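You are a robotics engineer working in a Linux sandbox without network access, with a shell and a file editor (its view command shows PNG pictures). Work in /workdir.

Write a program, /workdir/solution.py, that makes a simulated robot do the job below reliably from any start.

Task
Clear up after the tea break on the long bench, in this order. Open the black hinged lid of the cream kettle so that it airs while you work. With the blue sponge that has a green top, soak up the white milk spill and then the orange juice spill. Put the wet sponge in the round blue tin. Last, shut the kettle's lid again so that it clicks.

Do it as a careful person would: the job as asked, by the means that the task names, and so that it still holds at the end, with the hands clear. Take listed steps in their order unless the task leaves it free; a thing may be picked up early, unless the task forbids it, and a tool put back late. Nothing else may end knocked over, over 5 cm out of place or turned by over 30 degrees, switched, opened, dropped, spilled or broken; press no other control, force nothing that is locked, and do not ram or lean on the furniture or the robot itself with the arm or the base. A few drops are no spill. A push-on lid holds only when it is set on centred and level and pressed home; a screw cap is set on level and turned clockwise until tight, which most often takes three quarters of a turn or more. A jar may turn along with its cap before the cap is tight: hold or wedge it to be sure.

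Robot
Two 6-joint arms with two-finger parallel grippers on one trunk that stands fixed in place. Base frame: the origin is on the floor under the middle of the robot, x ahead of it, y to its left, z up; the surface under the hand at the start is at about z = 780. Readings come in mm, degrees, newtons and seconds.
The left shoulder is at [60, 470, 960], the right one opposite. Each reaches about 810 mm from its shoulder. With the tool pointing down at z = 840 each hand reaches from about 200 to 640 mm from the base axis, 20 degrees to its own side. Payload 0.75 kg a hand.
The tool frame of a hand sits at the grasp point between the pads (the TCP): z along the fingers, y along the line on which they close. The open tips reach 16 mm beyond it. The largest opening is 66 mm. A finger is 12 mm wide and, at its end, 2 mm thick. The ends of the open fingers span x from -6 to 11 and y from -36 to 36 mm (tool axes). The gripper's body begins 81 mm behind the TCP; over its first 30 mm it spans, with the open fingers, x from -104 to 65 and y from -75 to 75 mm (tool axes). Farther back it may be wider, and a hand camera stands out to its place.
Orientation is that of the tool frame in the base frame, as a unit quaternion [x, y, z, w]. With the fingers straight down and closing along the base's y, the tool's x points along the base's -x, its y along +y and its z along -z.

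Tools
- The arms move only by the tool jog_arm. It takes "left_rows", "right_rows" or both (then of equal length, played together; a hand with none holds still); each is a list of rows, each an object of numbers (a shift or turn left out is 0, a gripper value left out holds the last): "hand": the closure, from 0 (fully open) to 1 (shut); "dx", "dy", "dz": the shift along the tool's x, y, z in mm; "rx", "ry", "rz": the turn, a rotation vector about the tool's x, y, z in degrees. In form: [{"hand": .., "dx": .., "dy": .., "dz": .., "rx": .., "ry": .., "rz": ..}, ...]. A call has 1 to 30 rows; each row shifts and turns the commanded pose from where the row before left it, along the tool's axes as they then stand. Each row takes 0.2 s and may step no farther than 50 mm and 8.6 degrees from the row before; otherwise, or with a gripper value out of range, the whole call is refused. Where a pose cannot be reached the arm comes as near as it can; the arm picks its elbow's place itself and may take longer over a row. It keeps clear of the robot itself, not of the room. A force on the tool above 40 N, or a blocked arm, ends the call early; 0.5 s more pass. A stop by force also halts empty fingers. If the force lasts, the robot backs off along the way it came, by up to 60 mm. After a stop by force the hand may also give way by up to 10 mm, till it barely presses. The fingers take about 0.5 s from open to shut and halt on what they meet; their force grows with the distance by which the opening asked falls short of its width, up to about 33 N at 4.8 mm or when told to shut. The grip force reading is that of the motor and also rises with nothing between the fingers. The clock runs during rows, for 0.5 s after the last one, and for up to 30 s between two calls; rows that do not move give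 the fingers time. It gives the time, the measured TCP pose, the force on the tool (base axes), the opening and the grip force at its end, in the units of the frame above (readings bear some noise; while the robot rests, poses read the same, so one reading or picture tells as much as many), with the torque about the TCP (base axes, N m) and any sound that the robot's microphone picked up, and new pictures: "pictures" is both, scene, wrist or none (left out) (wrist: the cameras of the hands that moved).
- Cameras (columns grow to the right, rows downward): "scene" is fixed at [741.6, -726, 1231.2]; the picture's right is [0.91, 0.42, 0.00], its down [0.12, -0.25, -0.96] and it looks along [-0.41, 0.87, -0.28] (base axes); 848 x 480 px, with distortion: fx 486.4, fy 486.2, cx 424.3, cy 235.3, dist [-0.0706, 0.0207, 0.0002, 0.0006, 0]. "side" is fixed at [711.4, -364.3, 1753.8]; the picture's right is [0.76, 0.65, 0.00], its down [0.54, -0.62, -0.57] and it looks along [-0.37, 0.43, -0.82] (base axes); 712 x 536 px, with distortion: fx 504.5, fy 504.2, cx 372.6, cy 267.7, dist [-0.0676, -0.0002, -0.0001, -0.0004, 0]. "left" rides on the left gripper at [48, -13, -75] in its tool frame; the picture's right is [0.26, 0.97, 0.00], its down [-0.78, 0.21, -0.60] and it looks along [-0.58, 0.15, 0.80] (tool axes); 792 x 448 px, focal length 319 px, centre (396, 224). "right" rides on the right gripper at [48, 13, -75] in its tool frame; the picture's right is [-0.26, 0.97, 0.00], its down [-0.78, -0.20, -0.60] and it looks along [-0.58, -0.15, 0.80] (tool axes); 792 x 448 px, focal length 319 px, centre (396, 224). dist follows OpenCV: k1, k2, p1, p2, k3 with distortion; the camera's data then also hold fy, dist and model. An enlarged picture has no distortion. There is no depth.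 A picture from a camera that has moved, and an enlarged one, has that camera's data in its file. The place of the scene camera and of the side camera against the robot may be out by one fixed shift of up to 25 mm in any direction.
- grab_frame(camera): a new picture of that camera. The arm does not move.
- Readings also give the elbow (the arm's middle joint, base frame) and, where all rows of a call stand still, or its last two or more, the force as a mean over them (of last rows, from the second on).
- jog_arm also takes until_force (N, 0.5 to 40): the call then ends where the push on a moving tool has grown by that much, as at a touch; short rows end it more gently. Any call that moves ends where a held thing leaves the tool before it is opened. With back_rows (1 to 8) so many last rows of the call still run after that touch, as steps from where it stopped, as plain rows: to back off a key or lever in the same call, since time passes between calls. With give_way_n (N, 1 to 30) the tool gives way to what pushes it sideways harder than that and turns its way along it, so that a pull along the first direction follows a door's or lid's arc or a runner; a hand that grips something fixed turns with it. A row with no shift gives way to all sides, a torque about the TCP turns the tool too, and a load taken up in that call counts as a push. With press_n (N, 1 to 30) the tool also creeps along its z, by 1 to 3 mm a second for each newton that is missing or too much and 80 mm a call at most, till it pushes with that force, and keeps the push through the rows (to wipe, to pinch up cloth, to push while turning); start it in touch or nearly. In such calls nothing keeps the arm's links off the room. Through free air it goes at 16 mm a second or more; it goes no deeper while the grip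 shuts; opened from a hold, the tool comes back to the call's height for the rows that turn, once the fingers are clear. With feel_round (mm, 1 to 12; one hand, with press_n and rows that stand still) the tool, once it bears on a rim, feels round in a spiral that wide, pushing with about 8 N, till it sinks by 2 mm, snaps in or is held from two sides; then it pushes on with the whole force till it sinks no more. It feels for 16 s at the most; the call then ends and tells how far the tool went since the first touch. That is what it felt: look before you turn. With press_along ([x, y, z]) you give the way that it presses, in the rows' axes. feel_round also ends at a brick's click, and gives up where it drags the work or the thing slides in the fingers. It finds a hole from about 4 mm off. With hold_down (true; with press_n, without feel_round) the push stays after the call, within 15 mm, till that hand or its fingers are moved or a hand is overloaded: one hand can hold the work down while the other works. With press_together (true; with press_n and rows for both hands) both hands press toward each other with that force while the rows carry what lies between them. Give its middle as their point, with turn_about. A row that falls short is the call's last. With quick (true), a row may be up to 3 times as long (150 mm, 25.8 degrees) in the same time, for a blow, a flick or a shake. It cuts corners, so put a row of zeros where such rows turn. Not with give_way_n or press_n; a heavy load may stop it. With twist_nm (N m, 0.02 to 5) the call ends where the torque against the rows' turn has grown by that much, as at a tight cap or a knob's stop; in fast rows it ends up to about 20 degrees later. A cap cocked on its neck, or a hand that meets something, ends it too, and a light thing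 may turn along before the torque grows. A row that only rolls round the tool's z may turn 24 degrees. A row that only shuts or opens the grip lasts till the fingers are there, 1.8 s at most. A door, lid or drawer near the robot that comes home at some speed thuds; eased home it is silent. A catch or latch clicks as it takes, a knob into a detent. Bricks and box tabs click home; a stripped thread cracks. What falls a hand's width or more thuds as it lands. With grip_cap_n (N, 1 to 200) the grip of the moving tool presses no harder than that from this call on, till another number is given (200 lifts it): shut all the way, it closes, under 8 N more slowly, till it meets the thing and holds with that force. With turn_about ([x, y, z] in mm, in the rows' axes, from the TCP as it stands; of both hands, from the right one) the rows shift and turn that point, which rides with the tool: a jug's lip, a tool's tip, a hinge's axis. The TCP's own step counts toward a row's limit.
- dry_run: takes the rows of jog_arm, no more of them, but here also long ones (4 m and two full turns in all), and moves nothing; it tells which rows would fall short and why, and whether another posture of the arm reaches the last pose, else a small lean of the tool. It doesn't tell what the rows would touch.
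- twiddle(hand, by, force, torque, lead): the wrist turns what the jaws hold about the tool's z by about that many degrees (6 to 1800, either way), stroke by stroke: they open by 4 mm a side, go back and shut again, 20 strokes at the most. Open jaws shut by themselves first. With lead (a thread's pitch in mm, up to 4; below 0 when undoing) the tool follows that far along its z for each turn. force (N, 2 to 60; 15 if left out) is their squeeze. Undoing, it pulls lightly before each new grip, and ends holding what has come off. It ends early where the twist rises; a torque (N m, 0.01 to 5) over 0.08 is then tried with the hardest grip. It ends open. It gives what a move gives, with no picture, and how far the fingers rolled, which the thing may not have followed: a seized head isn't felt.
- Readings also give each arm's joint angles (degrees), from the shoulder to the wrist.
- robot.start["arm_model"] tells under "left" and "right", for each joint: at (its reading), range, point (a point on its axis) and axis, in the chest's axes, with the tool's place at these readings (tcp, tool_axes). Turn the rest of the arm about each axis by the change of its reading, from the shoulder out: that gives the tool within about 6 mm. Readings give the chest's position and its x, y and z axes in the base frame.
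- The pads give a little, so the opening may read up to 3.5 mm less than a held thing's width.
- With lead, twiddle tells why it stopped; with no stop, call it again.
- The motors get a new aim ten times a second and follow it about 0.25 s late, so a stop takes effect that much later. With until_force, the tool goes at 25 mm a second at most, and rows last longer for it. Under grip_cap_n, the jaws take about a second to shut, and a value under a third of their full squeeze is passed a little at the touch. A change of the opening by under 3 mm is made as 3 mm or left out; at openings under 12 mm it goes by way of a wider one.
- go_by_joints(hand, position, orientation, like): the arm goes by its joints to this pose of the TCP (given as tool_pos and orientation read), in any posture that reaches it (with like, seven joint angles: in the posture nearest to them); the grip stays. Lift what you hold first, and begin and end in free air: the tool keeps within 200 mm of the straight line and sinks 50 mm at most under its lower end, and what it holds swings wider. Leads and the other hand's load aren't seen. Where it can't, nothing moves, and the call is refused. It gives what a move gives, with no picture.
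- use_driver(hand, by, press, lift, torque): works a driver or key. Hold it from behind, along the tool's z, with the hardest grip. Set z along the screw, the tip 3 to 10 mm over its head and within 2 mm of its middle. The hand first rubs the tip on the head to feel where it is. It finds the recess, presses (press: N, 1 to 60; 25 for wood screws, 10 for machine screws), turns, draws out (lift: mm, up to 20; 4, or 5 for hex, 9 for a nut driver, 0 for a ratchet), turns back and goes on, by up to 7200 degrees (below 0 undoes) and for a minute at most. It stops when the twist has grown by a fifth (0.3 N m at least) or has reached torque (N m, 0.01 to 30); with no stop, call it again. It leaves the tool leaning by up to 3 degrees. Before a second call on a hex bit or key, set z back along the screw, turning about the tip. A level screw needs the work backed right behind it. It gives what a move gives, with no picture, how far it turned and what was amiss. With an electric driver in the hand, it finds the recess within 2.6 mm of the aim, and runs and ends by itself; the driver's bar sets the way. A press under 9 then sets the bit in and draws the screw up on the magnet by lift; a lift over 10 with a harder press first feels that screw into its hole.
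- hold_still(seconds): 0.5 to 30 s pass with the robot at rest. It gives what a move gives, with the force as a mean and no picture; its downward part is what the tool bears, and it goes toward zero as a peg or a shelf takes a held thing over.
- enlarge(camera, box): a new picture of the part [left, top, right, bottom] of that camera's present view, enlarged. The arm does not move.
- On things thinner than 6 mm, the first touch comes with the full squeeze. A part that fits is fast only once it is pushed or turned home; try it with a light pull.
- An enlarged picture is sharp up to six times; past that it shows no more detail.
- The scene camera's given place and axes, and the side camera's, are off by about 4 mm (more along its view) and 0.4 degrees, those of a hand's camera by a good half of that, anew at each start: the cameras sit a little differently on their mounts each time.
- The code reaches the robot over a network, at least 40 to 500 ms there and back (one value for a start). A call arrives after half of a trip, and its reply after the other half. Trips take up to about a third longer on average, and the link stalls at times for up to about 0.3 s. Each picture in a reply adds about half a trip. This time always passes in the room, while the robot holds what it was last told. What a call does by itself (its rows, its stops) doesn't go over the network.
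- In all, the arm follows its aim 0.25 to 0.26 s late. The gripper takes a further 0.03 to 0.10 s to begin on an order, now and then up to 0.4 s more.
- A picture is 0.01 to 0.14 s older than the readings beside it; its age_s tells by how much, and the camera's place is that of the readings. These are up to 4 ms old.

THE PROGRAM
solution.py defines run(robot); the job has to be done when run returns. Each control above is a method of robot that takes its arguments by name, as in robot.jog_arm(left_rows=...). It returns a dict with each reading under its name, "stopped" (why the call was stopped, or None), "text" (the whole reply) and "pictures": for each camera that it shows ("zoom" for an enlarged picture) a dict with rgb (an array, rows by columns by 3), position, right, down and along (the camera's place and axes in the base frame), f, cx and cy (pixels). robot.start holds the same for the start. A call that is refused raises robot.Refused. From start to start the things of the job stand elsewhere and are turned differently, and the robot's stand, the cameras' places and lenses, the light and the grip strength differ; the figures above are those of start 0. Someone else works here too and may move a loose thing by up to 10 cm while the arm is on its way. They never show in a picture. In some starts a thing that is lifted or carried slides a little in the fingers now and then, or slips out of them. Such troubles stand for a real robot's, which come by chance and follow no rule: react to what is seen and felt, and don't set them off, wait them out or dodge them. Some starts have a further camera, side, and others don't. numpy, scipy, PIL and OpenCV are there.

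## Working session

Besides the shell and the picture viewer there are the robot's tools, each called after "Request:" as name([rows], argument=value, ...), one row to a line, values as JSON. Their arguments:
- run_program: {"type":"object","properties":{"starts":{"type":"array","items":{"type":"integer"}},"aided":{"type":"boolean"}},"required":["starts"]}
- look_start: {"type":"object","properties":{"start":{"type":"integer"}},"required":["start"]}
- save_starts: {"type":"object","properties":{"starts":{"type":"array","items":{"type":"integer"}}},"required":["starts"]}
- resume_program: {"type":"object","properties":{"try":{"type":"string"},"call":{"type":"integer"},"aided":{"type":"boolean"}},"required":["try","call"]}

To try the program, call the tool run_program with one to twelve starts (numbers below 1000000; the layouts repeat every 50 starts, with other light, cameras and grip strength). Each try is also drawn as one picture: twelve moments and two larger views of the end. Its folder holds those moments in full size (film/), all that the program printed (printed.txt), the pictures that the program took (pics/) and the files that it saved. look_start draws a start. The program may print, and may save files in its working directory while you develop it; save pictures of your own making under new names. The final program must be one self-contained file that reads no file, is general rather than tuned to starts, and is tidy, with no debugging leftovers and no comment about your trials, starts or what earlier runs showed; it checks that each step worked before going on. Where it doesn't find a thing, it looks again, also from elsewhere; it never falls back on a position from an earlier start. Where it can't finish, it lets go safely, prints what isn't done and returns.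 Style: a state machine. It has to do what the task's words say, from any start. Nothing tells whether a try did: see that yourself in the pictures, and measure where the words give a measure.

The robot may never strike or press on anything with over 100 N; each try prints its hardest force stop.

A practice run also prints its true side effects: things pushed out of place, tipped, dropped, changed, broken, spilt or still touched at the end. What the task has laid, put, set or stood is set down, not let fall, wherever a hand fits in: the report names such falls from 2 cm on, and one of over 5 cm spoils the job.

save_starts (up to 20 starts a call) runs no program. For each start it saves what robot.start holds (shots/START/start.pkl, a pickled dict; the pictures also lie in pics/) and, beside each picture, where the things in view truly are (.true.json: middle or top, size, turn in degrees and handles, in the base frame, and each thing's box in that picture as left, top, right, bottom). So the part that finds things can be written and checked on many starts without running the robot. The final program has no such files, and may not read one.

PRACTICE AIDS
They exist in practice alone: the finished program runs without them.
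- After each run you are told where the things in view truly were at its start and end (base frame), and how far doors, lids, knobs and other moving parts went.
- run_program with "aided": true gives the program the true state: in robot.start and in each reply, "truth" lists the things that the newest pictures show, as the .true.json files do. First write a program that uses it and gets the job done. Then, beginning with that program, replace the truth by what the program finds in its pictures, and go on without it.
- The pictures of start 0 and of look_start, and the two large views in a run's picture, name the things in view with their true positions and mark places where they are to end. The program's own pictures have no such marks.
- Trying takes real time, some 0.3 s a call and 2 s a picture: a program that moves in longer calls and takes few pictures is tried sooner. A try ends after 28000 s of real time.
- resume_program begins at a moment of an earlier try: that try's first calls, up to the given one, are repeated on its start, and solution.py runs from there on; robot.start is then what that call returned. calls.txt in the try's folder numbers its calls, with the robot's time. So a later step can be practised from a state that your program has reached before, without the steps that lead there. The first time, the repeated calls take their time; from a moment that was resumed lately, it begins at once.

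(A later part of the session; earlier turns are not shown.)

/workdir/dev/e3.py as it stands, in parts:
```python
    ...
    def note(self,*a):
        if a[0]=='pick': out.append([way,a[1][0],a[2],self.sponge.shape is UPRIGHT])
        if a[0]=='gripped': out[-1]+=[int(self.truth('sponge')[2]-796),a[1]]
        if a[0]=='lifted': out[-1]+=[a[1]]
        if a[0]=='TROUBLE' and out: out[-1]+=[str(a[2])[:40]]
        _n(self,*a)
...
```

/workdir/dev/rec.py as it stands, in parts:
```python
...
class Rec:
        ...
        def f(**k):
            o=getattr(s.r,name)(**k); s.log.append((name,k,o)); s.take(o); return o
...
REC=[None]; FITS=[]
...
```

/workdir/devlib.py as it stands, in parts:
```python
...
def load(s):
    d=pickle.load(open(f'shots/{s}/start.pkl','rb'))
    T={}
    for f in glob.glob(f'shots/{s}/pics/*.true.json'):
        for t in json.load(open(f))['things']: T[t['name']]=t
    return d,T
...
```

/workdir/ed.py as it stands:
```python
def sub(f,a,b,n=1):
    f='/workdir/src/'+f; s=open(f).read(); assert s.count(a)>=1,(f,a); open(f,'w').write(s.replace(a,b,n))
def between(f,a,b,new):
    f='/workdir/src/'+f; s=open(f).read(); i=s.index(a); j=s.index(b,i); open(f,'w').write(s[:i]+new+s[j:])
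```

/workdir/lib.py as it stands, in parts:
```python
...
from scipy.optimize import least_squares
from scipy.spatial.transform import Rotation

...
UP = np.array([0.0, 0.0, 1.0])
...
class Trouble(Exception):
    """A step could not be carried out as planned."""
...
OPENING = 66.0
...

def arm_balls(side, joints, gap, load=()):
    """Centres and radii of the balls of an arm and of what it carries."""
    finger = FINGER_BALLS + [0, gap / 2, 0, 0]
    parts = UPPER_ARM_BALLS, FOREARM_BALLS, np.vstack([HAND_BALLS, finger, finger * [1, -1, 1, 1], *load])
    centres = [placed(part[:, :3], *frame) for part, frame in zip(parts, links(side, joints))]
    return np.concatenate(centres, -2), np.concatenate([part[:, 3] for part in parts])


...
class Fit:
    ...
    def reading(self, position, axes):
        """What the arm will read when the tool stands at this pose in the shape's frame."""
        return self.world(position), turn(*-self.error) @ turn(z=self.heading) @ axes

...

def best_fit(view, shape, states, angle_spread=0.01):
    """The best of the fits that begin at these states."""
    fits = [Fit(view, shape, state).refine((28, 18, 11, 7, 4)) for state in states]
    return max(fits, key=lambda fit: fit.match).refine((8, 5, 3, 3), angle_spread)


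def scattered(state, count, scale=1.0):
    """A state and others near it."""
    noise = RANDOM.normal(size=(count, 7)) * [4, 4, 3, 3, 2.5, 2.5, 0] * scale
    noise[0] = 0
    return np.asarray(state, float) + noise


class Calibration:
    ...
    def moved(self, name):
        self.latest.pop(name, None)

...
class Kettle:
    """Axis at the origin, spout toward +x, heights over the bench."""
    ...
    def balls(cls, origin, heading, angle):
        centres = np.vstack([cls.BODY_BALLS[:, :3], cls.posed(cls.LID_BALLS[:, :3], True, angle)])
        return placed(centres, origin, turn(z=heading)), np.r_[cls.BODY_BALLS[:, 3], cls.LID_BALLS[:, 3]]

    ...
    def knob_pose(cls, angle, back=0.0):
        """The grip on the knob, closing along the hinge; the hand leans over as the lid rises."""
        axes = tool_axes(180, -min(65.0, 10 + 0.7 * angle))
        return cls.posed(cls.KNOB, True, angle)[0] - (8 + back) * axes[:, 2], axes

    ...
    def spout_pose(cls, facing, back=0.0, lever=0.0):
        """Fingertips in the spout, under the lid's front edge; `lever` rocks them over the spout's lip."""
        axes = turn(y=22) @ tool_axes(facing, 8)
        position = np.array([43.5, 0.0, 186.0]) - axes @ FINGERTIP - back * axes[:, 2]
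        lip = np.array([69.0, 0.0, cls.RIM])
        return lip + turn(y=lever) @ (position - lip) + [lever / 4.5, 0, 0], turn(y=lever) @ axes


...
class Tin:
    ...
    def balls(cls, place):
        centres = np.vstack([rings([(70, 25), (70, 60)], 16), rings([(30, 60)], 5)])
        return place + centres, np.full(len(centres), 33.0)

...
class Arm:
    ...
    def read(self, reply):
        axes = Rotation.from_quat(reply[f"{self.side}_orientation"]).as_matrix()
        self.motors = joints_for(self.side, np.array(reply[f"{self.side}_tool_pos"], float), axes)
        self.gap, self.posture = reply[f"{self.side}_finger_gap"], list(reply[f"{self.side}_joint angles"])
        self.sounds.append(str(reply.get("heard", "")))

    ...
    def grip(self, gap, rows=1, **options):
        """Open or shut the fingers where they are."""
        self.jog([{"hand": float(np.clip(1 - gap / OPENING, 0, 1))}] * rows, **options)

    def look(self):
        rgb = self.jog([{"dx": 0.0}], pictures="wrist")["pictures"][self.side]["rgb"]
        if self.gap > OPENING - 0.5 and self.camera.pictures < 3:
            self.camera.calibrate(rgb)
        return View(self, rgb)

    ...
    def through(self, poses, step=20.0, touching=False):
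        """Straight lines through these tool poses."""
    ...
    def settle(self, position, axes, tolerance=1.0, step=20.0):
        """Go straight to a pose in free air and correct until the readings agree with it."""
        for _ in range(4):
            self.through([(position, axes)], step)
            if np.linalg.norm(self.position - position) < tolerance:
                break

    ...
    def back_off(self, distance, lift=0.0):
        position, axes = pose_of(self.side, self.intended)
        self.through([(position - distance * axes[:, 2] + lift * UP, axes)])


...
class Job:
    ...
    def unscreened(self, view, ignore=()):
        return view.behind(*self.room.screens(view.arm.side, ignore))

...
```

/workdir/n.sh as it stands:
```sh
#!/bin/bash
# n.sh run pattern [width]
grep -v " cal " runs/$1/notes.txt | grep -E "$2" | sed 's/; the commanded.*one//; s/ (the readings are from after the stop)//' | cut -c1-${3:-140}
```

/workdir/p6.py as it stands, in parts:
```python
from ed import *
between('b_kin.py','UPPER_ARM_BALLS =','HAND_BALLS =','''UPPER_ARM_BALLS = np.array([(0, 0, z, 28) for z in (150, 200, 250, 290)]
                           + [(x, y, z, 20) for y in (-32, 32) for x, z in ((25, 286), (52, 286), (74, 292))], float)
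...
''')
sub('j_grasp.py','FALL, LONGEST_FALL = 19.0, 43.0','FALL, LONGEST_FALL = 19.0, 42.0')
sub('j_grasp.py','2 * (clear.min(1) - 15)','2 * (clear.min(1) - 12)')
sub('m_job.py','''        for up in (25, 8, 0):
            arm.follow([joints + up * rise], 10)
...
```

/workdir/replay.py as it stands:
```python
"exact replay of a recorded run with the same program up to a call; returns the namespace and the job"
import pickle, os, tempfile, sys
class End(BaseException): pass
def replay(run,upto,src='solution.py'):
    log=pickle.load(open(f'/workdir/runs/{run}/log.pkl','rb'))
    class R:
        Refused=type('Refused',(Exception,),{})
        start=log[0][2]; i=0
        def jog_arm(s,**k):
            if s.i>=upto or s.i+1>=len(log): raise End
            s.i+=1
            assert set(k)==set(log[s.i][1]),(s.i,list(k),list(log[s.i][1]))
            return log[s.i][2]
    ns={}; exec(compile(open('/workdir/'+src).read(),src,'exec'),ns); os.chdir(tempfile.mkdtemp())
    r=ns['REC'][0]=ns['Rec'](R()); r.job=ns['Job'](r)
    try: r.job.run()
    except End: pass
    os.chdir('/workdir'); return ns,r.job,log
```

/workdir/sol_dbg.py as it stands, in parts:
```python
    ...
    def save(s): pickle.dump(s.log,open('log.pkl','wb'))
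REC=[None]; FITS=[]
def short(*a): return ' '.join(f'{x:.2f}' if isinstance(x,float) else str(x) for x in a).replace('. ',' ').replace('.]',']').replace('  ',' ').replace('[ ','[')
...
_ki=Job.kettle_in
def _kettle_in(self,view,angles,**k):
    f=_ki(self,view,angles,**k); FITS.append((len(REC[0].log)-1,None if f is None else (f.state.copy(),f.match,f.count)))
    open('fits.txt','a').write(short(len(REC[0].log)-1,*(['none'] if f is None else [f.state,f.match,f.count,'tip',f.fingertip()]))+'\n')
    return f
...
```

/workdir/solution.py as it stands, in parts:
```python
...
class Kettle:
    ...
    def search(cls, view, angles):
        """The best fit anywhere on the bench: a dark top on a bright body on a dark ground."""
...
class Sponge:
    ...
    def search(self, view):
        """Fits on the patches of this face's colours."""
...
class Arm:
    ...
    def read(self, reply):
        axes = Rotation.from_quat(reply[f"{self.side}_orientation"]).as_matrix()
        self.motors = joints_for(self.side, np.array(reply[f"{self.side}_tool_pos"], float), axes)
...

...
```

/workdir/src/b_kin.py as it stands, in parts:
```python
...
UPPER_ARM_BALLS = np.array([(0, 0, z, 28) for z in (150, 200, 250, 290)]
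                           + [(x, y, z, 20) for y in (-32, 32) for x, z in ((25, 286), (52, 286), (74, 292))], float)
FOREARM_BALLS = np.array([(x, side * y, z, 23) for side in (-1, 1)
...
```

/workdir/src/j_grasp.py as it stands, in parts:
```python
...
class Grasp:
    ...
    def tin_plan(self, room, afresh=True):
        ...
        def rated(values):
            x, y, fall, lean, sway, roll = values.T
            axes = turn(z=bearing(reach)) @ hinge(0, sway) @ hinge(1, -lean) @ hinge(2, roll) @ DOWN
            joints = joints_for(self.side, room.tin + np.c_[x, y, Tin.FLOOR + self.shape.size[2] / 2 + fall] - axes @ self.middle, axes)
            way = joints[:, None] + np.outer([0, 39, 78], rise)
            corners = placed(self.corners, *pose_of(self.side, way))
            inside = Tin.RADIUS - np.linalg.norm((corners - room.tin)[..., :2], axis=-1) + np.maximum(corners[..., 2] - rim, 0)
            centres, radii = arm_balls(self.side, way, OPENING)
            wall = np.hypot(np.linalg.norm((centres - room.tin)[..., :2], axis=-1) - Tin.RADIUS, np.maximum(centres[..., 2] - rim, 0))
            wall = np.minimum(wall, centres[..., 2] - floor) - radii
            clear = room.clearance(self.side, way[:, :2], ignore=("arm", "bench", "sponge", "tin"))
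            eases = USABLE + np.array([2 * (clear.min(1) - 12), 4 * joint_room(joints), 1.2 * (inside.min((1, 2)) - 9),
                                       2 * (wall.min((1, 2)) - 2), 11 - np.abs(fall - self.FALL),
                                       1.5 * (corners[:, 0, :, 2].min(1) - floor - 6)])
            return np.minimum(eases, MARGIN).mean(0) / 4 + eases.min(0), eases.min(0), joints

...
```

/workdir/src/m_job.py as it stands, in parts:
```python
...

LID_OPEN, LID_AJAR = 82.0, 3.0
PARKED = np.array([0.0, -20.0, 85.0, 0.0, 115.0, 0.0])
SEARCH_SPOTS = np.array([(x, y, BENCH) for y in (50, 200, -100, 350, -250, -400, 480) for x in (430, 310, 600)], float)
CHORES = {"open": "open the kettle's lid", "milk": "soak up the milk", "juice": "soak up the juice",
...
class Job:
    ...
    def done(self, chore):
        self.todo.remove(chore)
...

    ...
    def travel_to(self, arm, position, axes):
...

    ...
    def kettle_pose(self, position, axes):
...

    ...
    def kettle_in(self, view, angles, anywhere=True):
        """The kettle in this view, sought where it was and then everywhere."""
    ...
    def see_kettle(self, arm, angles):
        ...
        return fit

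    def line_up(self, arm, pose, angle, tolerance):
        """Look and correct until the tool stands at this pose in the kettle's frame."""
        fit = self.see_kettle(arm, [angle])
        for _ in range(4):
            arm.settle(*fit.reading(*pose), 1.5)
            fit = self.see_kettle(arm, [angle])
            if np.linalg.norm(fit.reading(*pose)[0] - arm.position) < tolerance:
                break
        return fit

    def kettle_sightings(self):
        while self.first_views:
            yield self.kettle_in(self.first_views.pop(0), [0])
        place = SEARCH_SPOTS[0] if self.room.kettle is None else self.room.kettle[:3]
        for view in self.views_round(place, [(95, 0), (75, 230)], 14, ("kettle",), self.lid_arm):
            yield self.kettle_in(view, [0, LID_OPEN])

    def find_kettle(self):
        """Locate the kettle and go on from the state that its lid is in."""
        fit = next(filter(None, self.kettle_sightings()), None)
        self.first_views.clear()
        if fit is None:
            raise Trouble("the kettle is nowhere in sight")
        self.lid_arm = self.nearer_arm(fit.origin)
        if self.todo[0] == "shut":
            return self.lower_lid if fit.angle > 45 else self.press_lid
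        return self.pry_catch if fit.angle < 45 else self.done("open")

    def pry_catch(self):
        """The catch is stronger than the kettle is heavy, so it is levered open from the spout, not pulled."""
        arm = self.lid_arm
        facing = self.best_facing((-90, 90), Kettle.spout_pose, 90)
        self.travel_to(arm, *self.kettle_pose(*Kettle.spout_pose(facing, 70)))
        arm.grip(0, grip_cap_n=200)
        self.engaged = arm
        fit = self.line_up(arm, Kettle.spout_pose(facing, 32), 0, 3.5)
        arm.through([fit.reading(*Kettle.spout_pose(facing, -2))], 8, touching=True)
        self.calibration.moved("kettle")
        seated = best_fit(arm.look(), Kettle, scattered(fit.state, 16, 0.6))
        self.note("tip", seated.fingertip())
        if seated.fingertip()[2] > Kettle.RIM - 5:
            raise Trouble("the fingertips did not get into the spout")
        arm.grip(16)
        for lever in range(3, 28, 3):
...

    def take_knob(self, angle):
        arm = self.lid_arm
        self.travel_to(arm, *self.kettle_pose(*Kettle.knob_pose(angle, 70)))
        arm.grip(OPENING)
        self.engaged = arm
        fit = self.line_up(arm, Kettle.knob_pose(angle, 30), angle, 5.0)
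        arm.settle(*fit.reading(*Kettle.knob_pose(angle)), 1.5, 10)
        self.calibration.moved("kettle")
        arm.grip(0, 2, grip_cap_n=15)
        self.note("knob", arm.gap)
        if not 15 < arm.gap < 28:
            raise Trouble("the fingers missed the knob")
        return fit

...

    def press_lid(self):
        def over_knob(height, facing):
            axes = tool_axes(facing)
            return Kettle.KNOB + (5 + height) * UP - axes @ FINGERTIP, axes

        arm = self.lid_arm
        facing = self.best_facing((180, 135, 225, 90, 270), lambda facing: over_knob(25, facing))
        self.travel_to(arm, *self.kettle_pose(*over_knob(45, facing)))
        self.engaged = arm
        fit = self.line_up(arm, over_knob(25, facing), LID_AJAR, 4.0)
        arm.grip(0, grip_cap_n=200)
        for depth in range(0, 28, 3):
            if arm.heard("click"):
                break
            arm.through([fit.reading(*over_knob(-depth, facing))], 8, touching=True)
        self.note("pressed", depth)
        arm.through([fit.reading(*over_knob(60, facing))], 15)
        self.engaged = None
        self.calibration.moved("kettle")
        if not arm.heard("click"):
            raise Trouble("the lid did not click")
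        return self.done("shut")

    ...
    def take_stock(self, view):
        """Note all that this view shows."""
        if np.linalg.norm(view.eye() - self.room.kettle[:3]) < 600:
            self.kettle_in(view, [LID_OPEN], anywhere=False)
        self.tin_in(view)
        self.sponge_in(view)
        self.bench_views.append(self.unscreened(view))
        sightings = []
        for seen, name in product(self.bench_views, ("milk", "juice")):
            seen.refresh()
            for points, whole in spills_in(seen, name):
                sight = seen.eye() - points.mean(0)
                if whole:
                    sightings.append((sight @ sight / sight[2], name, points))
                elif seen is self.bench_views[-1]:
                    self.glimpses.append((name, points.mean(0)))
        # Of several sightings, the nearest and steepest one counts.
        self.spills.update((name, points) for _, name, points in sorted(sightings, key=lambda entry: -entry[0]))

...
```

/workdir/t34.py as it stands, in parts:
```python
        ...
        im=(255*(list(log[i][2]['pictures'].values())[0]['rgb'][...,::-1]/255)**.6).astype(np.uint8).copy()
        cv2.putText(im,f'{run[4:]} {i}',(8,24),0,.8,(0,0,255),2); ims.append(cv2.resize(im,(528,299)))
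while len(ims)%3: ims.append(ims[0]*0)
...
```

```bash
cd /workdir; cp solution.py sol_042.py; python t45.py 042_start207 23 35 | cut -c1-150; python t45.py 042_start203 20 28 | cut -c1-150; cat > t63.py <<'E'
import sys,re,glob,pickle,numpy as np
for d in sorted(glob.glob('runs/03[5-9]_start*')+glob.glob('runs/04[01]_start*')):
    t=open(d+'/notes.txt').read(); m=re.search(r'swung.*\| lid ([\d.]+) (\[.*?\]) (\S+)',t)
    if m: print(d[5:],m[1],m[2],m[3],end=' ; ')
E
python t63.py
```

```text
23 r 1 cmd [0. 0. 0.] pos [ 327.9 -142.6 1045.7] [ 45.6   5.5  87.2  11.2  77.7 134.4] 66.1 F [7.3, 8.9, 3.1]   
24 r 6 cmd [ -0.5   8.9 -42.1] pos [ 328.3 -137.5 1016.6] [ 46.1   7.1  90.6  11.3  73.3 133.9] 66.1 F [1.7, 0.6, 6.8]   
25 r 1 cmd [2.2 3.7 5.7] pos [ 329.  -135.9 1017.2] [ 46.3   7.3  90.2  11.   73.4 134.1] 66.1 F [-9.9, -10.9, -5.4]   
26 r 1 cmd [-5.2 -3.2  3.7] pos [ 326.2 -136.1 1012.1] [ 46.5   7.5  90.9  11.1  73.1 134.6] 66.1 F [11.6, 10.8, 4.1]   
27 r 2 cmd [ 4.1 -1.4 14.1] pos [ 326.4 -136.6 1019.6] [ 46.4   6.8  90.5  11.1  73.5 134.2] 66.1 F [0.2, 1.3, -7.9]   
28 r 2 cmd [0. 0. 0.] pos [ 326.8 -136.5 1022.9] [ 46.4   6.6  90.   11.1  73.8 134.1] 22.8 F [-1.8, 0.3, -4.5]   
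29 r 6 cmd [ -0.3 -10.3   6.5] pos [ 328.7 -143.2 1034.2] [ 42.1   2.4  95.1  19.5  68.8 127.6] 22.4 F [12.2, 12.8, 4.6]   
30 r 1 cmd [0. 0. 0.] pos [ 328.7 -143.4 1034.6] [ 42.    2.3  95.3  19.7  68.6 127.4] 22.4 F [12.5, 11.5, 4.2]   
31 r 13 cmd [  8.7 -92.7 -14.9] pos [ 335.  -230.9 1069.6] [ 10.9  -9.  122.7  72.3  73.6  73.1] 21.7 F [1.3, 3.5, 9.8]   
32 r 1 cmd [0. 0. 0.] pos [ 334.8 -231.3 1069.5] [ 10.9  -9.  122.6  72.2  73.7  73.2] 44.8 F [-0.5, 0.4, -1.1]   
33 r 4 cmd [  3.1 -41.   29. ] pos [ 340.7 -273.5 1082.4] [  2.6 -10.3 120.9  68.5  81.3  73.6] 44.8 F [0.3, 2.3, -8.8]   
34 r 1 cmd [0. 0. 0.] pos [ 340.8 -273.7 1082.7] [  2.5 -10.3 120.7  68.5  81.4  73.6] 44.8 F [1.2, 2.7, -8.3]   
20 r 1 cmd [0. 0. 0.] pos [ 329.4 -292.7 1049.8] [ 24.7 -11.3 105.8  14.3  80.  113. ] 66.0 F [9.0, 2.4, 2.8]   
21 r 6 cmd [  0.2  10.1 -39.8] pos [ 328.1 -285.8 1019. ] [ 25.7 -10.  110.4  15.   74.3 112.1] 66.0 F [1.2, -1.0, 6.6]   
22 r 2 cmd [0. 0. 0.] pos [ 327.5 -284.2 1017.1] [ 26.   -9.9 110.7  15.   73.9 112.3] 22.9 F [0.4, -0.5, 4.0]   
23 r 5 cmd [ -0.5 -15.5  24.6] pos [ 329.5 -294.4 1035.7] [ 18.9 -13.  112.2  24.2  74.4 103.3] 22.9 F [8.3, 4.9, 0.7]   
24 r 1 cmd [0. 0. 0.] pos [ 329.4 -294.4 1035.7] [ 18.9 -13.  112.3  24.2  74.4 103.3] 22.9 F [7.0, 3.7, -2.0]   
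25 r 13 cmd [ 15.4 -96.   -8.1] pos [ 337.4 -382.8 1069.7] [-19.3  -7.6 121.1  61.6  97.6  59.9] 22.6 F [-13.0, 5.2, 3.0]   
26 r 1 cmd [0. 0. 0.] pos [ 338.7 -384.9 1067.2] [-19.6  -7.3 121.1  61.2  97.4  59.9] 44.6 F [-6.8, 3.1, 0.4]   
27 r 4 cmd [  0.6 -41.3  18.2] pos [ 340.4 -425.4 1084.4] [-26.6  -5.5 115.6  58.8 104.6  59.8] 44.6 F [-8.0, 7.0, -4.0]   
035_start50 81.90 [0 -2 0] 2 ; 035_start51 81.90 [0 0 0] 0 ; 035_start56 79.10 [2 -4 0] 2 ; 035_start61 79.40 [1 -2 0] 2 ; 035_start64 78.90 [1 -2 0] 1 ; 035_start66 80.30 [0 -1 0] 1 ; 035_start71 79.90 [0 -3 0] 1 ; 035_start78 80.60 [-1 -2 0] 2 ; 035_start80 81.80 [0 0 0] 0 ; 035_start88 80.90 [0 0 0] 2 ; 036_start50 80.30 [0 0 0] 0 ; 036_start64 81.40 [1 -2 0] 1 ; 036_start71 78.50 [-1 1 0] 0 ; 036_start78 82.00 [-1 -10 0] 4 ; 036_start80 82.00 [1 0 0] 0 ; 036_start88 80.90 [0 -1 0] 1 ; Traceback (most recent call last):
  File "/workdir/t63.py", line 3, in <module>
    t=open(d+'/notes.txt').read(); m=re.search(r'swung.*\| lid ([\d.]+) (\[.*?\]) (\S+)',t)
      ~~~~^^^^^^^^^^^^^^^^
FileNotFoundError: [Errno 2] No such file or directory: 'runs/037_start88/notes.txt'
```

```bash
cd /workdir; cat > t64.py <<'E'
from replay import *
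import numpy as np,sys
np.set_printoptions(precision=1,suppress=True,linewidth=200)
def test(run,upto):
    ns,job,log=replay(run,upto,'sol_042.py'); return ns,job,log
import types
for run in sys.argv[1:]:
    log=pickle.load(open(f'runs/{run}/log.pkl','rb'))
    src=open('sol_042.py').read().replace("def _kettle_in(self,view,angles,**k):\n","def _kettle_in(self,view,angles,**k):\n    SEEN.append((len(REC[0].log)-1,self.unscreened(view,('kettle','tin')),None if self.room.kettle is None else self.room.kettle.copy()))\n").replace("REC=[None];","SEEN=[]; REC=[None];")
    open('/workdir/tmp_sol.py','w').write(src)
    ns,job,log=replay(run,10000,'tmp_sol.py'); K=ns['Kettle']; bf=ns['best_fit']; sc=ns['scattered']
    for i,view,known in ns['SEEN']:
        if known is None or known[6]<45: continue
        r=f'{run[4:]} {i}'
        rough=[bf(view,K,sc([*known[:4],0,0,a],14)) for a in (64,73,82)]
        for spread in (2.0,5.0):
            fits=[bf(view,K,sc(f.state,12,.5),spread) for f in rough]
            r+=' || '+' '.join(f'{f.angle:.1f}/{f.match:.2f}' for f in fits)
        print(r,flush=True)
E
OMP_NUM_THREADS=1 python t64.py 042_start207 042_start203 042_start222 2>&1 | grep -v done
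```

```text
Traceback (most recent call last):
  File "/workdir/t64.py", line 11, in <module>
    ns,job,log=replay(run,10000,'tmp_sol.py'); K=ns['Kettle']; bf=ns['best_fit']; sc=ns['scattered']
               ~~~~~~^^^^^^^^^^^^^^^^^^^^^^^^
  File "/workdir/replay.py", line 16, in replay
    try: r.job.run()
         ~~~~~~~~~^^
  File "tmp_sol.py", line 1183, in run
    state = self.attempt(state) or self.recover
            ~~~~~~~~~~~~^^^^^^^
  File "tmp_sol.py", line 1188, in attempt
    return action(*arguments)
  File "tmp_sol.py", line 1709, in drag_sponge
    self.travel_to(arm, above, axes)
    ~~~~~~~~~~~~~~^^^^^^^^^^^^^^^^^^
  File "tmp_sol.py", line 1250, in travel_to
    self.travel(arm, joints_for(arm.side, position, axes))
    ~~~~~~~~~~~^^^^^^^^^^^^^^^^^^^^^^^^^^^^^^^^^^^^^^^^^^^
  File "tmp_sol.py", line 1242, in travel
    arm.regain_aim()
    ~~~~~~~~~~~~~~^^
  File "tmp_sol.py", line 940, in regain_aim
    reply = self.robot.go_by_joints(hand=self.side, position=position.tolist(), like=self.posture,
  File "tmp_sol.py", line 1829, in f
    o=getattr(s.r,name)(**k); s.log.append((name,k,o)); s.take(o); return o
      ~~~~~~~^^^^^^^^^^
AttributeError: 'R' object has no attribute 'go_by_joints'
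```

```bash
cd /workdir; sed -i 's/^            return log\[s.i\]\[2\]/            return log[s.i][2]\n        go_by_joints=jog_arm/' replay.py; grep -c go_by runs/042_*/calls.txt | tr '\n' ' '; OMP_NUM_THREADS=1 python t64.py 042_start207 042_start203 042_start222 2>&1 | grep -v done
```

```text
runs/042_start203/calls.txt:0 runs/042_start207/calls.txt:1 runs/042_start209/calls.txt:0 runs/042_start218/calls.txt:0 runs/042_start222/calls.txt:0 runs/042_start225/calls.txt:0 runs/042_start226/calls.txt:0 runs/042_start229/calls.txt:0 runs/042_start231/calls.txt:0 runs/042_start232/calls.txt:0 runs/042_start234/calls.txt:0 runs/042_start238/calls.txt:0 start207 34 || 67.5/0.72 74.6/0.79 81.0/0.73 || 71.1/0.74 74.7/0.79 77.8/0.75
start207 104 || 67.0/0.70 73.7/0.75 81.3/0.73 || 68.8/0.63 74.1/0.75 80.0/0.74
start207 107 || 67.9/0.70 74.8/0.83 78.3/0.81 || 68.2/0.70 74.9/0.83 75.2/0.83
start207 112 || 67.6/0.64 74.6/0.80 80.9/0.66 || 69.4/0.66 74.7/0.80 80.1/0.67
start207 114 || 64.6/0.59 74.7/0.81 82.0/0.68 || 64.7/0.59 74.7/0.81 80.9/0.68
start203 28 || 64.6/0.53 74.0/0.68 81.7/0.81 || 63.6/0.52 78.5/0.78 81.7/0.81
start203 34 || 63.8/0.77 72.9/0.73 82.2/0.77 || 62.9/0.78 72.8/0.73 82.7/0.78
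start203 36 || 64.0/0.00 73.0/0.00 82.0/0.00 || 64.0/0.00 73.0/0.00 82.0/0.00
start203 85 || 62.9/0.56 73.4/0.72 81.6/0.79 || 63.6/0.57 77.8/0.68 81.3/0.79
start203 88 || 68.8/0.54 76.9/0.69 81.8/0.84 || 70.4/0.56 78.6/0.76 81.8/0.84
start203 91 || 65.1/0.52 76.2/0.69 81.6/0.81 || 65.4/0.52 76.6/0.69 81.6/0.81
start222 29 || 64.0/0.57 75.0/0.67 81.2/0.82 || 64.5/0.58 78.6/0.76 81.2/0.82
start222 112 || 65.8/0.60 73.9/0.68 80.0/0.70 || 63.2/0.57 74.2/0.68 78.1/0.73
start222 115 || 63.7/0.54 77.7/0.72 81.7/0.85 || 65.3/0.52 78.5/0.73 81.7/0.85
start222 117 || 65.4/0.55 76.4/0.68 81.6/0.81 || 63.7/0.53 76.6/0.68 81.6/0.80
```

```bash
cd /workdir; cat > t61.py <<'E'
from replay import *
import numpy as np
np.set_printoptions(precision=1,suppress=True,linewidth=200)
ns,job,log=replay('042_start203',70,'sol_042.py')
arm=job.arms['right']; print('offsets',arm.offsets,job.arms['left'].offsets,'kettle',job.room.kettle,'tin',job.room.tin)
c=job.room.kettle[:3]; h=job.room.kettle[3]
for i in range(62,84):
    o=log[i][2]; r=''
    for side in ('right',):
        q=ns['joints_for'](side,np.array(o[side+'_tool_pos']),ns['Rotation'].from_quat(o[side+'_orientation']).as_matrix())
        for off,(K,H) in ((job.arms[side].offsets,(c,h)),(0,(np.array([330,-307,780.]),91))):
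            C,R=ns['arm_balls'](side,q+off,66); B,Br=ns['Kettle'].balls(K,H,82); d=np.linalg.norm(C[:,None]-B,axis=-1)-R[:,None]-Br; a,b=np.unravel_index(d.argmin(),d.shape)
            r+=f' | {side[0]} gap {d.min():.1f} arm {a} {C[a]} k {b} {B[b]}'
    print(i,q[:3],r)
print(log[0][2]['arm_model']['right'])
E
python t61.py; cut -c1-60 runs/042_start203/calls.txt | sed -n 64,66p
```

```text
offsets [-0.   0.6  0.1 -3.   0.7  0.5] [ 0.3 -0.1 -0.3 -3.2 -1.1  0.9] kettle [ 330.8 -313.5  780.    89.9    0.     0.    81.8] tin [590.6 -97.5 780. ]
62 [ 56.3  16.  105.4]  | r gap 64.1 arm 36 [ 348.9 -144.5  971.1] k 3 [ 330.9 -251.5  960. ] | r gap 60.3 arm 36 [ 345.9 -142.1  973.9] k 3 [ 328.9 -245.   960. ]
63 [ 56.3  15.8 105.6]  | r gap 63.5 arm 36 [ 348.3 -145.1  972. ] k 3 [ 330.9 -251.5  960. ] | r gap 59.7 arm 36 [ 345.3 -142.6  974.8] k 3 [ 328.9 -245.   960. ]
64 [ 56.3  15.7 105.7]  | r gap 63.4 arm 36 [ 348.2 -145.2  972. ] k 3 [ 330.9 -251.5  960. ] | r gap 59.6 arm 36 [ 345.2 -142.7  974.8] k 3 [ 328.9 -245.   960. ]
65 [ 56.4  15.7 105.7]  | r gap 63.4 arm 36 [ 348.  -145.2  972.1] k 3 [ 330.9 -251.5  960. ] | r gap 59.6 arm 36 [ 345.  -142.7  974.9] k 3 [ 328.9 -245.   960. ]
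66 [42.4 50.  40.2]  | r gap 24.1 arm 6 [ 283.1 -310.  1088.1] k 21 [ 293.9 -361.7 1066.2] | r gap 19.8 arm 6 [ 282.  -310.7 1090.8] k 21 [ 294.1 -355.9 1066.2]
67 [42.4 50.1 40.2]  | r gap 24.1 arm 6 [ 283.1 -310.  1088. ] k 21 [ 293.9 -361.7 1066.2] | r gap 19.8 arm 6 [ 282.  -310.7 1090.8] k 21 [ 294.1 -355.9 1066.2]
68 [42.4 50.1 40.2]  | r gap 24.0 arm 6 [ 283.2 -310.1 1088. ] k 21 [ 293.9 -361.7 1066.2] | r gap 19.7 arm 6 [ 282.1 -310.8 1090.7] k 21 [ 294.1 -355.9 1066.2]
69 [42.1 48.2 43.6]  | r gap 25.2 arm 6 [ 280.7 -314.  1096.8] k 21 [ 293.9 -361.7 1066.2] | r gap 21.9 arm 6 [ 279.6 -314.7 1099.5] k 21 [ 294.1 -355.9 1066.2]
70 [42.  56.1 42.7]  | r gap 16.3 arm 5 [ 280.3 -314.9 1073.9] k 21 [ 293.9 -361.7 1066.2] | r gap 11.2 arm 5 [ 279.3 -315.6 1076.6] k 21 [ 294.1 -355.9 1066.2]
71 [42.1 58.3 43.8]  | r gap 16.9 arm 4 [ 272.9 -321.3 1086.6] k 21 [ 293.9 -361.7 1066.2] | r gap 11.9 arm 5 [ 282.3 -312.5 1066.3] k 21 [ 294.1 -355.9 1066.2]
72 [42.1 58.8 42.5]  | r gap 16.3 arm 4 [ 273.7 -320.4 1084.1] k 21 [ 293.9 -361.7 1066.2] | r gap 12.6 arm 5 [ 283.  -311.7 1063.6] k 21 [ 294.1 -355.9 1066.2]
73 [42.1 58.4 44.2]  | r gap 16.9 arm 4 [ 272.9 -321.  1086.1] k 21 [ 293.9 -361.7 1066.2] | r gap 12.3 arm 5 [ 282.4 -312.2 1065.7] k 21 [ 294.1 -355.9 1066.2]
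74 [42.1 58.1 44.1]  | r gap 17.3 arm 4 [ 272.5 -321.4 1087.3] k 21 [ 293.9 -361.7 1066.2] | r gap 12.1 arm 5 [ 282.  -312.5 1067. ] k 21 [ 294.1 -355.9 1066.2]
75 [42.1 57.8 43.6]  | r gap 17.7 arm 5 [ 282.4 -312.3 1065.9] k 21 [ 293.9 -361.7 1066.2] | r gap 11.9 arm 5 [ 281.4 -312.9 1068.6] k 21 [ 294.1 -355.9 1066.2]
76 [42.1 57.8 43.5]  | r gap 17.8 arm 5 [ 282.4 -312.2 1065.7] k 21 [ 293.9 -361.7 1066.2] | r gap 12.0 arm 5 [ 281.5 -312.8 1068.4] k 21 [ 294.1 -355.9 1066.2]
77 [42.1 56.1 43.3]  | r gap 16.8 arm 5 [ 280.  -314.5 1073.7] k 21 [ 293.9 -361.7 1066.2] | r gap 11.7 arm 5 [ 279.  -315.1 1076.4] k 21 [ 294.1 -355.9 1066.2]
78 [42.1 56.1 43.3]  | r gap 16.7 arm 5 [ 280.  -314.6 1073.9] k 21 [ 293.9 -361.7 1066.2] | r gap 11.6 arm 5 [ 279.  -315.2 1076.6] k 21 [ 294.1 -355.9 1066.2]
79 [42.1 54.7 42.8]  | r gap 17.0 arm 5 [ 278.  -316.4 1080. ] k 21 [ 293.9 -361.7 1066.2] | r gap 12.6 arm 5 [ 277.  -317.  1082.7] k 21 [ 294.1 -355.9 1066.2]
80 [42.1 54.6 42.7]  | r gap 17.0 arm 5 [ 277.7 -316.6 1080.7] k 21 [ 293.9 -361.7 1066.2] | r gap 12.7 arm 5 [ 276.7 -317.2 1083.4] k 21 [ 294.1 -355.9 1066.2]
81 [42.1 49.  41.8]  | r gap 24.0 arm 6 [ 282.1 -312.7 1093. ] k 21 [ 293.9 -361.7 1066.2] | r gap 20.3 arm 6 [ 281.  -313.5 1095.8] k 21 [ 294.1 -355.9 1066.2]
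82 [39.8 -9.5 99.4]  | r gap 62.9 arm 28 [ 336.6 -304.8 1158.4] k 19 [ 330.6 -361.7 1066.9] | r gap 62.8 arm 28 [ 333. -301. 1160.] k 19 [ 330.8 -355.2 1066.9]
83 [39.8 -9.7 99.6]  | r gap 62.3 arm 28 [ 336.4 -305.2 1158. ] k 19 [ 330.6 -361.7 1066.9] | r gap 62.2 arm 28 [ 332.8 -301.4 1159.6] k 19 [ 330.8 -355.2 1066.9]
{'at': [48.89, -1.17, 0.0, 71.66, 0.19, 110.01, 48.85], 'range': [[-175.0, 175.0], [-104.0, 70.0], [0.0, 0.0], [2.0, 178.0], [-175.0, 175.0], [-105.0, 126.0], [-175.0, 175.0]], 'point': [[60.0, -470.0, -48.1], [60.0, -470.0, 0.0], [60.0, -470.0, 0.0], [95.1, -429.8, 301.2], [219.0, -287.7, 368.0], [281.0, -216.7, 401.4], [280.2, -217.2, 296.6]], 'axis': [[0.0, 0.0, 1.0], [-0.7535, 0.6575, 0.0], [0.0, 0.0, 0.0], [-0.7535, 0.6575, 0.0], [0.6197, 0.7102, 0.3341], [-0.7542, 0.6566, 0.0032], [-0.0081, -0.0045, -1.0]], 'slides': [False, False, False, False, False, False, False], 'tcp': [279.5, -217.6, 201.6], 'tool_axes': [[-1.0, -0.001, 0.0073], [-0.0011, 1.0, -0.0045], [-0.0073, -0.0045, -1.0]]}
64 181.6 s jog_arm
65 182.8 s jog_arm
66 190.2 s jog_arm
```

View /workdir/runs/042_start203/film.png

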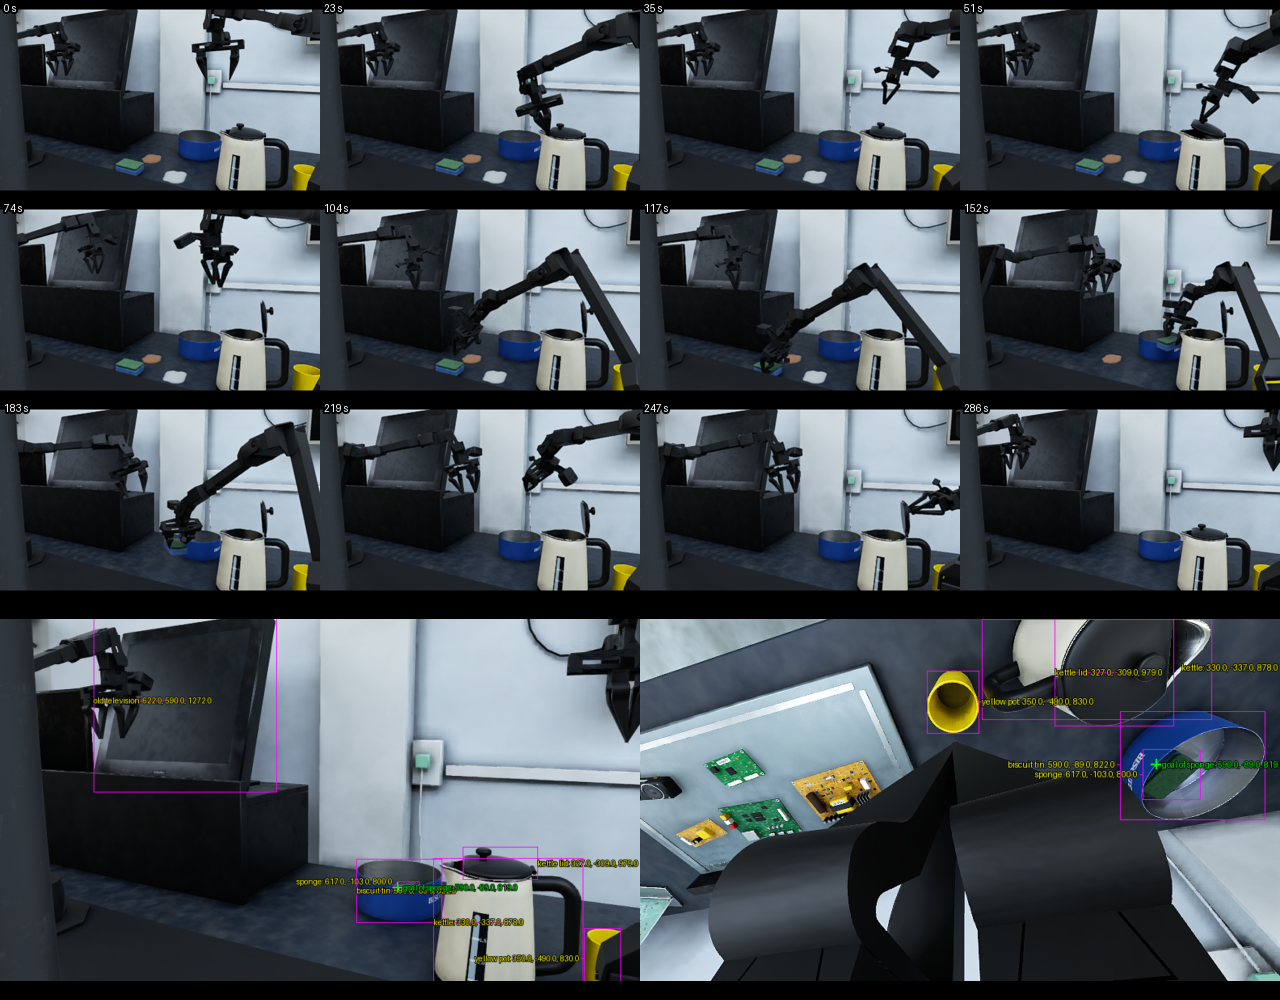

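```bash
cd /workdir; cat > p7.py <<'E'
from ed import *
sub('j_grasp.py','2 * (clear.min(1) - 12)','2 * (clear.min(1) - 16)')
sub('m_job.py','LID_OPEN, LID_AJAR = 82.0, 3.0\n','LID_OPEN, LID_AJAR = 82.0, 3.0\nLID_UP = (LID_OPEN - 9, LID_OPEN)\n')
sub('m_job.py','''    def line_up(self, arm, pose, angle, tolerance):
        """Look and correct until the tool stands at this pose in the kettle's frame."""
        fit = self.see_kettle(arm, [angle])
        for _ in range(4):
            arm.settle(*fit.reading(*pose), 1.5)
            fit = self.see_kettle(arm, [angle])
''','''    def line_up(self, arm, pose, angles, tolerance):
        """Look and correct until the tool stands at this pose in the kettle's frame."""
        fit = self.see_kettle(arm, angles)
        for _ in range(4):
            arm.settle(*fit.reading(*pose), 1.5)
            fit = self.see_kettle(arm, angles)
''')
sub('m_job.py','yield self.kettle_in(view, [0, LID_OPEN])','yield self.kettle_in(view, [0, *LID_UP])')
sub('m_job.py','''        return self.pry_catch if fit.angle < 45 else self.done("open")
''','''        return self.raise_lid if fit.angle > 45 else self.pry_catch
''')
sub('m_job.py','Kettle.spout_pose(facing, 32), 0, 3.5)','Kettle.spout_pose(facing, 32), [0], 3.5)')
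sub('m_job.py','over_knob(25, facing), LID_AJAR, 4.0)','over_knob(25, facing), [LID_AJAR], 4.0)')
between('m_job.py','    def take_knob(','    def press_lid(','''    def take_knob(self):
        arm, angles = self.lid_arm, LID_UP if self.room.kettle[6] > 45 else [LID_AJAR]
        self.travel_to(arm, *self.kettle_pose(*Kettle.knob_pose(angles[-1], 70)))
        arm.grip(OPENING)
        self.engaged = arm
        fit = self.line_up(arm, Kettle.knob_pose(angles[-1], 30), angles, 5.0)
        arm.settle(*fit.reading(*Kettle.knob_pose(max(fit.angle, LID_AJAR))), 1.5, 10)
        self.calibration.moved("kettle")
        arm.grip(0, 2, grip_cap_n=15)
        self.note("knob", arm.gap, fit.angle)
        if not 15 < arm.gap < 28:
            raise Trouble("the fingers missed the knob")
        return fit

    def swing(self, fit, start, end):
        angles = np.linspace(start, end, int(abs(end - start) / 5) + 2)
        self.lid_arm.through([fit.reading(*Kettle.knob_pose(angle)) for angle in angles[1:]], 12, touching=True)

    def leave_knob(self, angle):
        self.lid_arm.grip(45)
        self.lid_arm.back_off(45)
        self.engaged = None
        self.room.kettle[6] = angle

    def catch_holds(self, fit, trial):
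        """Whether swinging the knob this far lifts the whole kettle rather than its lid."""
        self.swing(fit, fit.angle, trial)
        view = self.lid_arm.look()
        free, caught = (best_fit(view, Kettle, scattered([*fit.origin + lift * UP, *fit.state[3:6], angle], 14)).match
                        for lift, angle in ((0, trial), (15, 0)))
        self.note("trial", free, caught)
        return caught > free

    def raise_lid(self):
        fit, trial, tries = self.take_knob(), 16.0, min(self.visits[self.raise_lid], 4)
        if fit.angle < trial and self.catch_holds(fit, trial):
            self.swing(fit, trial, 0)
            self.leave_knob(0)
            print("raise_lid: the catch still holds")
            return self.pry_catch
        self.swing(fit, max(fit.angle, trial), LID_OPEN + 2 * tries)
        self.note("swung")
        self.leave_knob(LID_OPEN)
        if self.see_kettle(self.lid_arm, [LID_AJAR, *LID_UP]).angle < LID_OPEN - 1 - 3 * tries:
            print("raise_lid: the lid does not stand fully open")
            return self.raise_lid
        return self.done("open")

    def lower_lid(self):
        fit = self.take_knob()
        self.lid_arm.sounds.clear()
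        self.swing(fit, fit.angle, LID_AJAR)
        self.note("lowered")
        self.leave_knob(LID_AJAR)
        return self.press_lid

''')
sub('m_job.py','self.kettle_in(view, [LID_OPEN], anywhere=False)','self.kettle_in(view, [self.room.kettle[6]], anywhere=False)')
E
PYTHONPATH=. python p7.py; ./mk.sh d2; grep -n 'out of reach\|go_by' runs/042_start207/calls.txt; ./n.sh 042_start207 'pick|drag|TROU' 150; python - <<'E'
import pickle
log=pickle.load(open('/workdir/runs/042_start207/log.pkl','rb'))
for i,(n,k,o) in enumerate(log):
    if 'out of reach' in o.get('text','') or n=='go_by_joints': print(i,n,o['text'][:400])
E
python t58.py 042_start207 36 46
```

```text
43:43 118.7 s go_by_joints
[42] 103s pick left -35 277.56 1 -11.59 
[42] 103s drag left 40.00 [80 0 0] [-0.3 -0 -0.9]  
[48] 140s dragged [-2.2 -3.2 2.5]  
[52] 148s pick left 0 276.69 1 40.00 
43 go_by_joints clock: 118.7
left_tool_pos: [225.2, 400.6, 1244.1]
left_orientation: [0.754, -0.424, 0.478, 0.154]
left_force: [2.3, 0.2, 5.9]
left_wrist_torque: [-0.06, -0.2, 0.08]
left_finger_gap: 66.1
left_gripper_force: 0.1
left_joint angles: [-50.9, -49.4, 0.0, 111.0, 66.3, 110.0, 100.4]
left_elbow: [-59.0, 323.0, 1200.1]
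right_tool_pos: [389.0, -43.7, 1168.6]
right_orientation: [0.393, 0.836, 0.382, 0.014]

36 l 1 from [-38.1  96.7 108. ] to [-38.1  96.7 108. ] got [-37.3  96.8 110. ] [-37.2  96.7 110. ] lead [-0.9 -0.1 -2. ] F 10  
37 l 5 from [-38.1  96.7 108. ] to [-50.  111.  106.2] got [-49.2 110.8 110.2] [-49.2 110.7 110.3] lead [-0.7  0.2 -4.1] F 9  
38 l 1 from [-50.  111.  106.2] to [-50.  111.  106.2] got [-49.3 110.8 110.2] [-49.2 110.8 110.2] lead [-0.7  0.2 -4. ] F 8  
39 l 1 from [-50.  111.  106.2] to [-50.  111.  106.2] got [-49.3 110.9 110.1] [-49.2 110.8 110.2] lead [-0.6  0.2 -3.9] F 7  
40 r 13 from [-11.5 120.1  81.2] to [ 9.8 68.3 58.5] got [ 8.9 68.9 58.9] [ 9.  68.9 58.8] lead [ 0.9 -0.7 -0.4] F 15  
41 r 1 from [ 9.8 68.3 58.5] to [ 9.8 68.3 58.5] got [ 9.  68.9 58.7] [ 9.1 68.9 58.7] lead [ 0.8 -0.7 -0.2] F 9  
42 r 1 from [ 9.8 68.3 58.5] to [ 9.8 68.3 58.5] got [ 9.  68.9 58.6] [ 9.1 68.8 58.7] lead [ 0.8 -0.7 -0.1] F 9  
44 l 30 from [-49.5 111.  110. ] to [ -8.9 125.4  81.6] got [ -8.7 125.1  81.9] [ -8.6 125.   82. ] lead [-0.2  0.3 -0.3] F 6  
45 l 8 from [ -8.9 125.4  81.6] to [  0.4 127.2  68.1] got [  0.4 127.2  68.3] [  0.5 127.1  68.3] lead [-0.   0.  -0.2] F 6  
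```

```bash
cd /workdir; python - <<'E'
import pickle,re,glob,collections
log=pickle.load(open('/workdir/runs/042_start207/log.pkl','rb'))
def extra(o): return [l for l in o['text'].split('\n') if l and not re.match(r'(clock|left_|right_|chest|picture)',l)]
for i in range(34,40):
    n,k,o=log[i]; print(i,len(k.get('left_rows',[])),o['left_joint angles'],o['left_wrist_torque'],extra(o))
C=collections.Counter()
for f in glob.glob('/workdir/runs/042_*/log.pkl'):
    for n,k,o in pickle.load(open(f,'rb'))[1:]:
        for l in extra(o): C[re.sub(r'[-\d.]+','#',l)[:150]]+=1
for l,c in C.most_common(): print(c,l)
E
python t58.py 042_start207 35 37
```

```text
34 0 [49.9, 9.4, 0.0, 58.1, 0.1, 113.1, 49.8] [0.0, 0.0, 0.01] ["right joints allow a turn about the tool's z of: [100.0, -250.0]"]
35 21 [-41.7, -37.2, 0.0, 96.6, 49.9, 110.0, 119.4] [0.08, 0.23, -0.17] ["left joints allow a turn about the tool's z of: [290.0, -50.0]"]
36 1 [-41.8, -37.2, 0.0, 96.7, 50.0, 110.0, 119.4] [0.09, 0.26, -0.15] ["left joints allow a turn about the tool's z of: [290.0, -50.0]"]
37 5 [-50.9, -49.2, 0.0, 110.7, 66.3, 110.3, 100.5] [0.07, 0.28, -0.11] ["left joints allow a turn about the tool's z of: [270.0, -70.0]"]
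38 1 [-50.9, -49.2, 0.0, 110.8, 66.4, 110.2, 100.4] [0.07, 0.26, -0.22] ["left joints allow a turn about the tool's z of: [270.0, -70.0]"]
39 1 [-50.9, -49.2, 0.0, 110.8, 66.4, 110.2, 100.4] [0.05, 0.23, -0.2] ["left joints allow a turn about the tool's z of: [270.0, -70.0]"]
1014 right joints allow a turn about the tool's z of: [#, #]
536 left joints allow a turn about the tool's z of: [#, #]
84 stops so far: #, the hardest at # N
12 heard: click
5 stopped in row # (left hand): the force on the tool passed its limit at # N (the readings are from after the stop); the commanded pose is now the meas
2 the right upper arm leant on something, up to # N
35 l 21 from [  9.3  58.3 113. ] to [-38.1  96.7 108. ] got [-37.3  96.7 110. ] [-37.2  96.6 110. ] lead [-0.8 -0.  -2. ] F 12  
36 l 1 from [-38.1  96.7 108. ] to [-38.1  96.7 108. ] got [-37.3  96.8 110. ] [-37.2  96.7 110. ] lead [-0.9 -0.1 -2. ] F 10  
```

```bash
cd /workdir; cat > t65.py <<'E'
import pickle,re,glob,sys
for f in sorted(sum([glob.glob(f'/workdir/runs/{a}_*/log.pkl') for a in sys.argv[1:]],[])):
    log=pickle.load(open(f,'rb'))
    for i,(n,k,o) in enumerate(log[1:],1):
        for l in o['text'].split('\n'):
            if l and not re.match(r'(clock|left_|right_|chest|picture|(left|right) joints allow|stops so far|heard: click$|stopped in row)',l):
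                print(f.split('/')[-2],i,l[:110],[round(x) for x in o['left_joint angles' if 'left_rows' in k else 'right_joint angles']])
E
python t65.py 039 040 041 042; python - <<'E'
import pickle
log=pickle.load(open('/workdir/runs/042_start203/log.pkl','rb')); print(list(log[70][2]))
E
```

```text
040_start153 105 the right upper arm leant on something, up to 7 N [41, 56, 0, 43, -27, 62, 91]
040_start153 106 the right upper arm leant on something, up to 4 N [41, 58, 0, 43, -28, 63, 91]
042_start203 70 the right upper arm leant on something, up to 8 N [42, 56, 0, 42, -31, 61, 90]
042_start203 71 the right upper arm leant on something, up to 5 N [42, 58, 0, 43, -31, 62, 90]
['stopped', 'text', 'clock', 'left_tool_pos', 'left_orientation', 'left_force', 'left_wrist_torque', 'left_finger_gap', 'left_gripper_force', 'left_joint angles', 'left_elbow', 'right_tool_pos', 'right_orientation', 'right_force', 'right_wrist_torque', 'right_finger_gap', 'right_gripper_force', 'right_joint angles', 'right_elbow', "right joints allow a turn about the tool's z of", 'the right upper arm leant on something, up to 8 N', 'chest position', 'chest axes', 'pictures']
```

```bash
cd /workdir; cat > p8.py <<'E'
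from ed import *
sub('b_kin.py','[(x, y, z, 20) for y in (-32, 32) for x, z in ((25, 286), (52, 286), (74, 292))], float)','''[(x, side * y, z, 22) for side in (-1, 1)
                              for x, y, z in ((28, 26, 245), (25, 36, 280), (52, 37, 280), (72, 34, 294))], float)''')
sub('j_grasp.py','2 * (clear.min(1) - 16)','2 * (clear.min(1) - 14)')
E
PYTHONPATH=. python p8.py; ./mk.sh d2;  OMP_NUM_THREADS=1 python t46.py | awk '{best=0; for(i=1;i<=NF;i++) if($i ~ /\//){split($i,a,"/"); if(a[1]>best){best=a[1]; s=$i}}; printf "%s:%s ", $1, s}'
```

```text
0:6/35 1:10/31 2:22/19 3:18/23 4:15/26 5:22/19 6:22/19 7:21/20 8:22/18 9:19/21 10:21/20 11:22/19 12:22/19 13:13/28 14:22/19 15:10/31 16:22/18 17:22/19 18:13/28 19:10/31 20:11/30 21:9/32 22:12/29 23:22/18 24:20/21 25:22/19 26:19/22 27:20/21 28:7/34 29:21/20 30:20/21 31:22/19 32:21/20 33:10/31 34:18/23 35:12/29 36:18/23 37:22/19 38:13/28 39:11/30 
```

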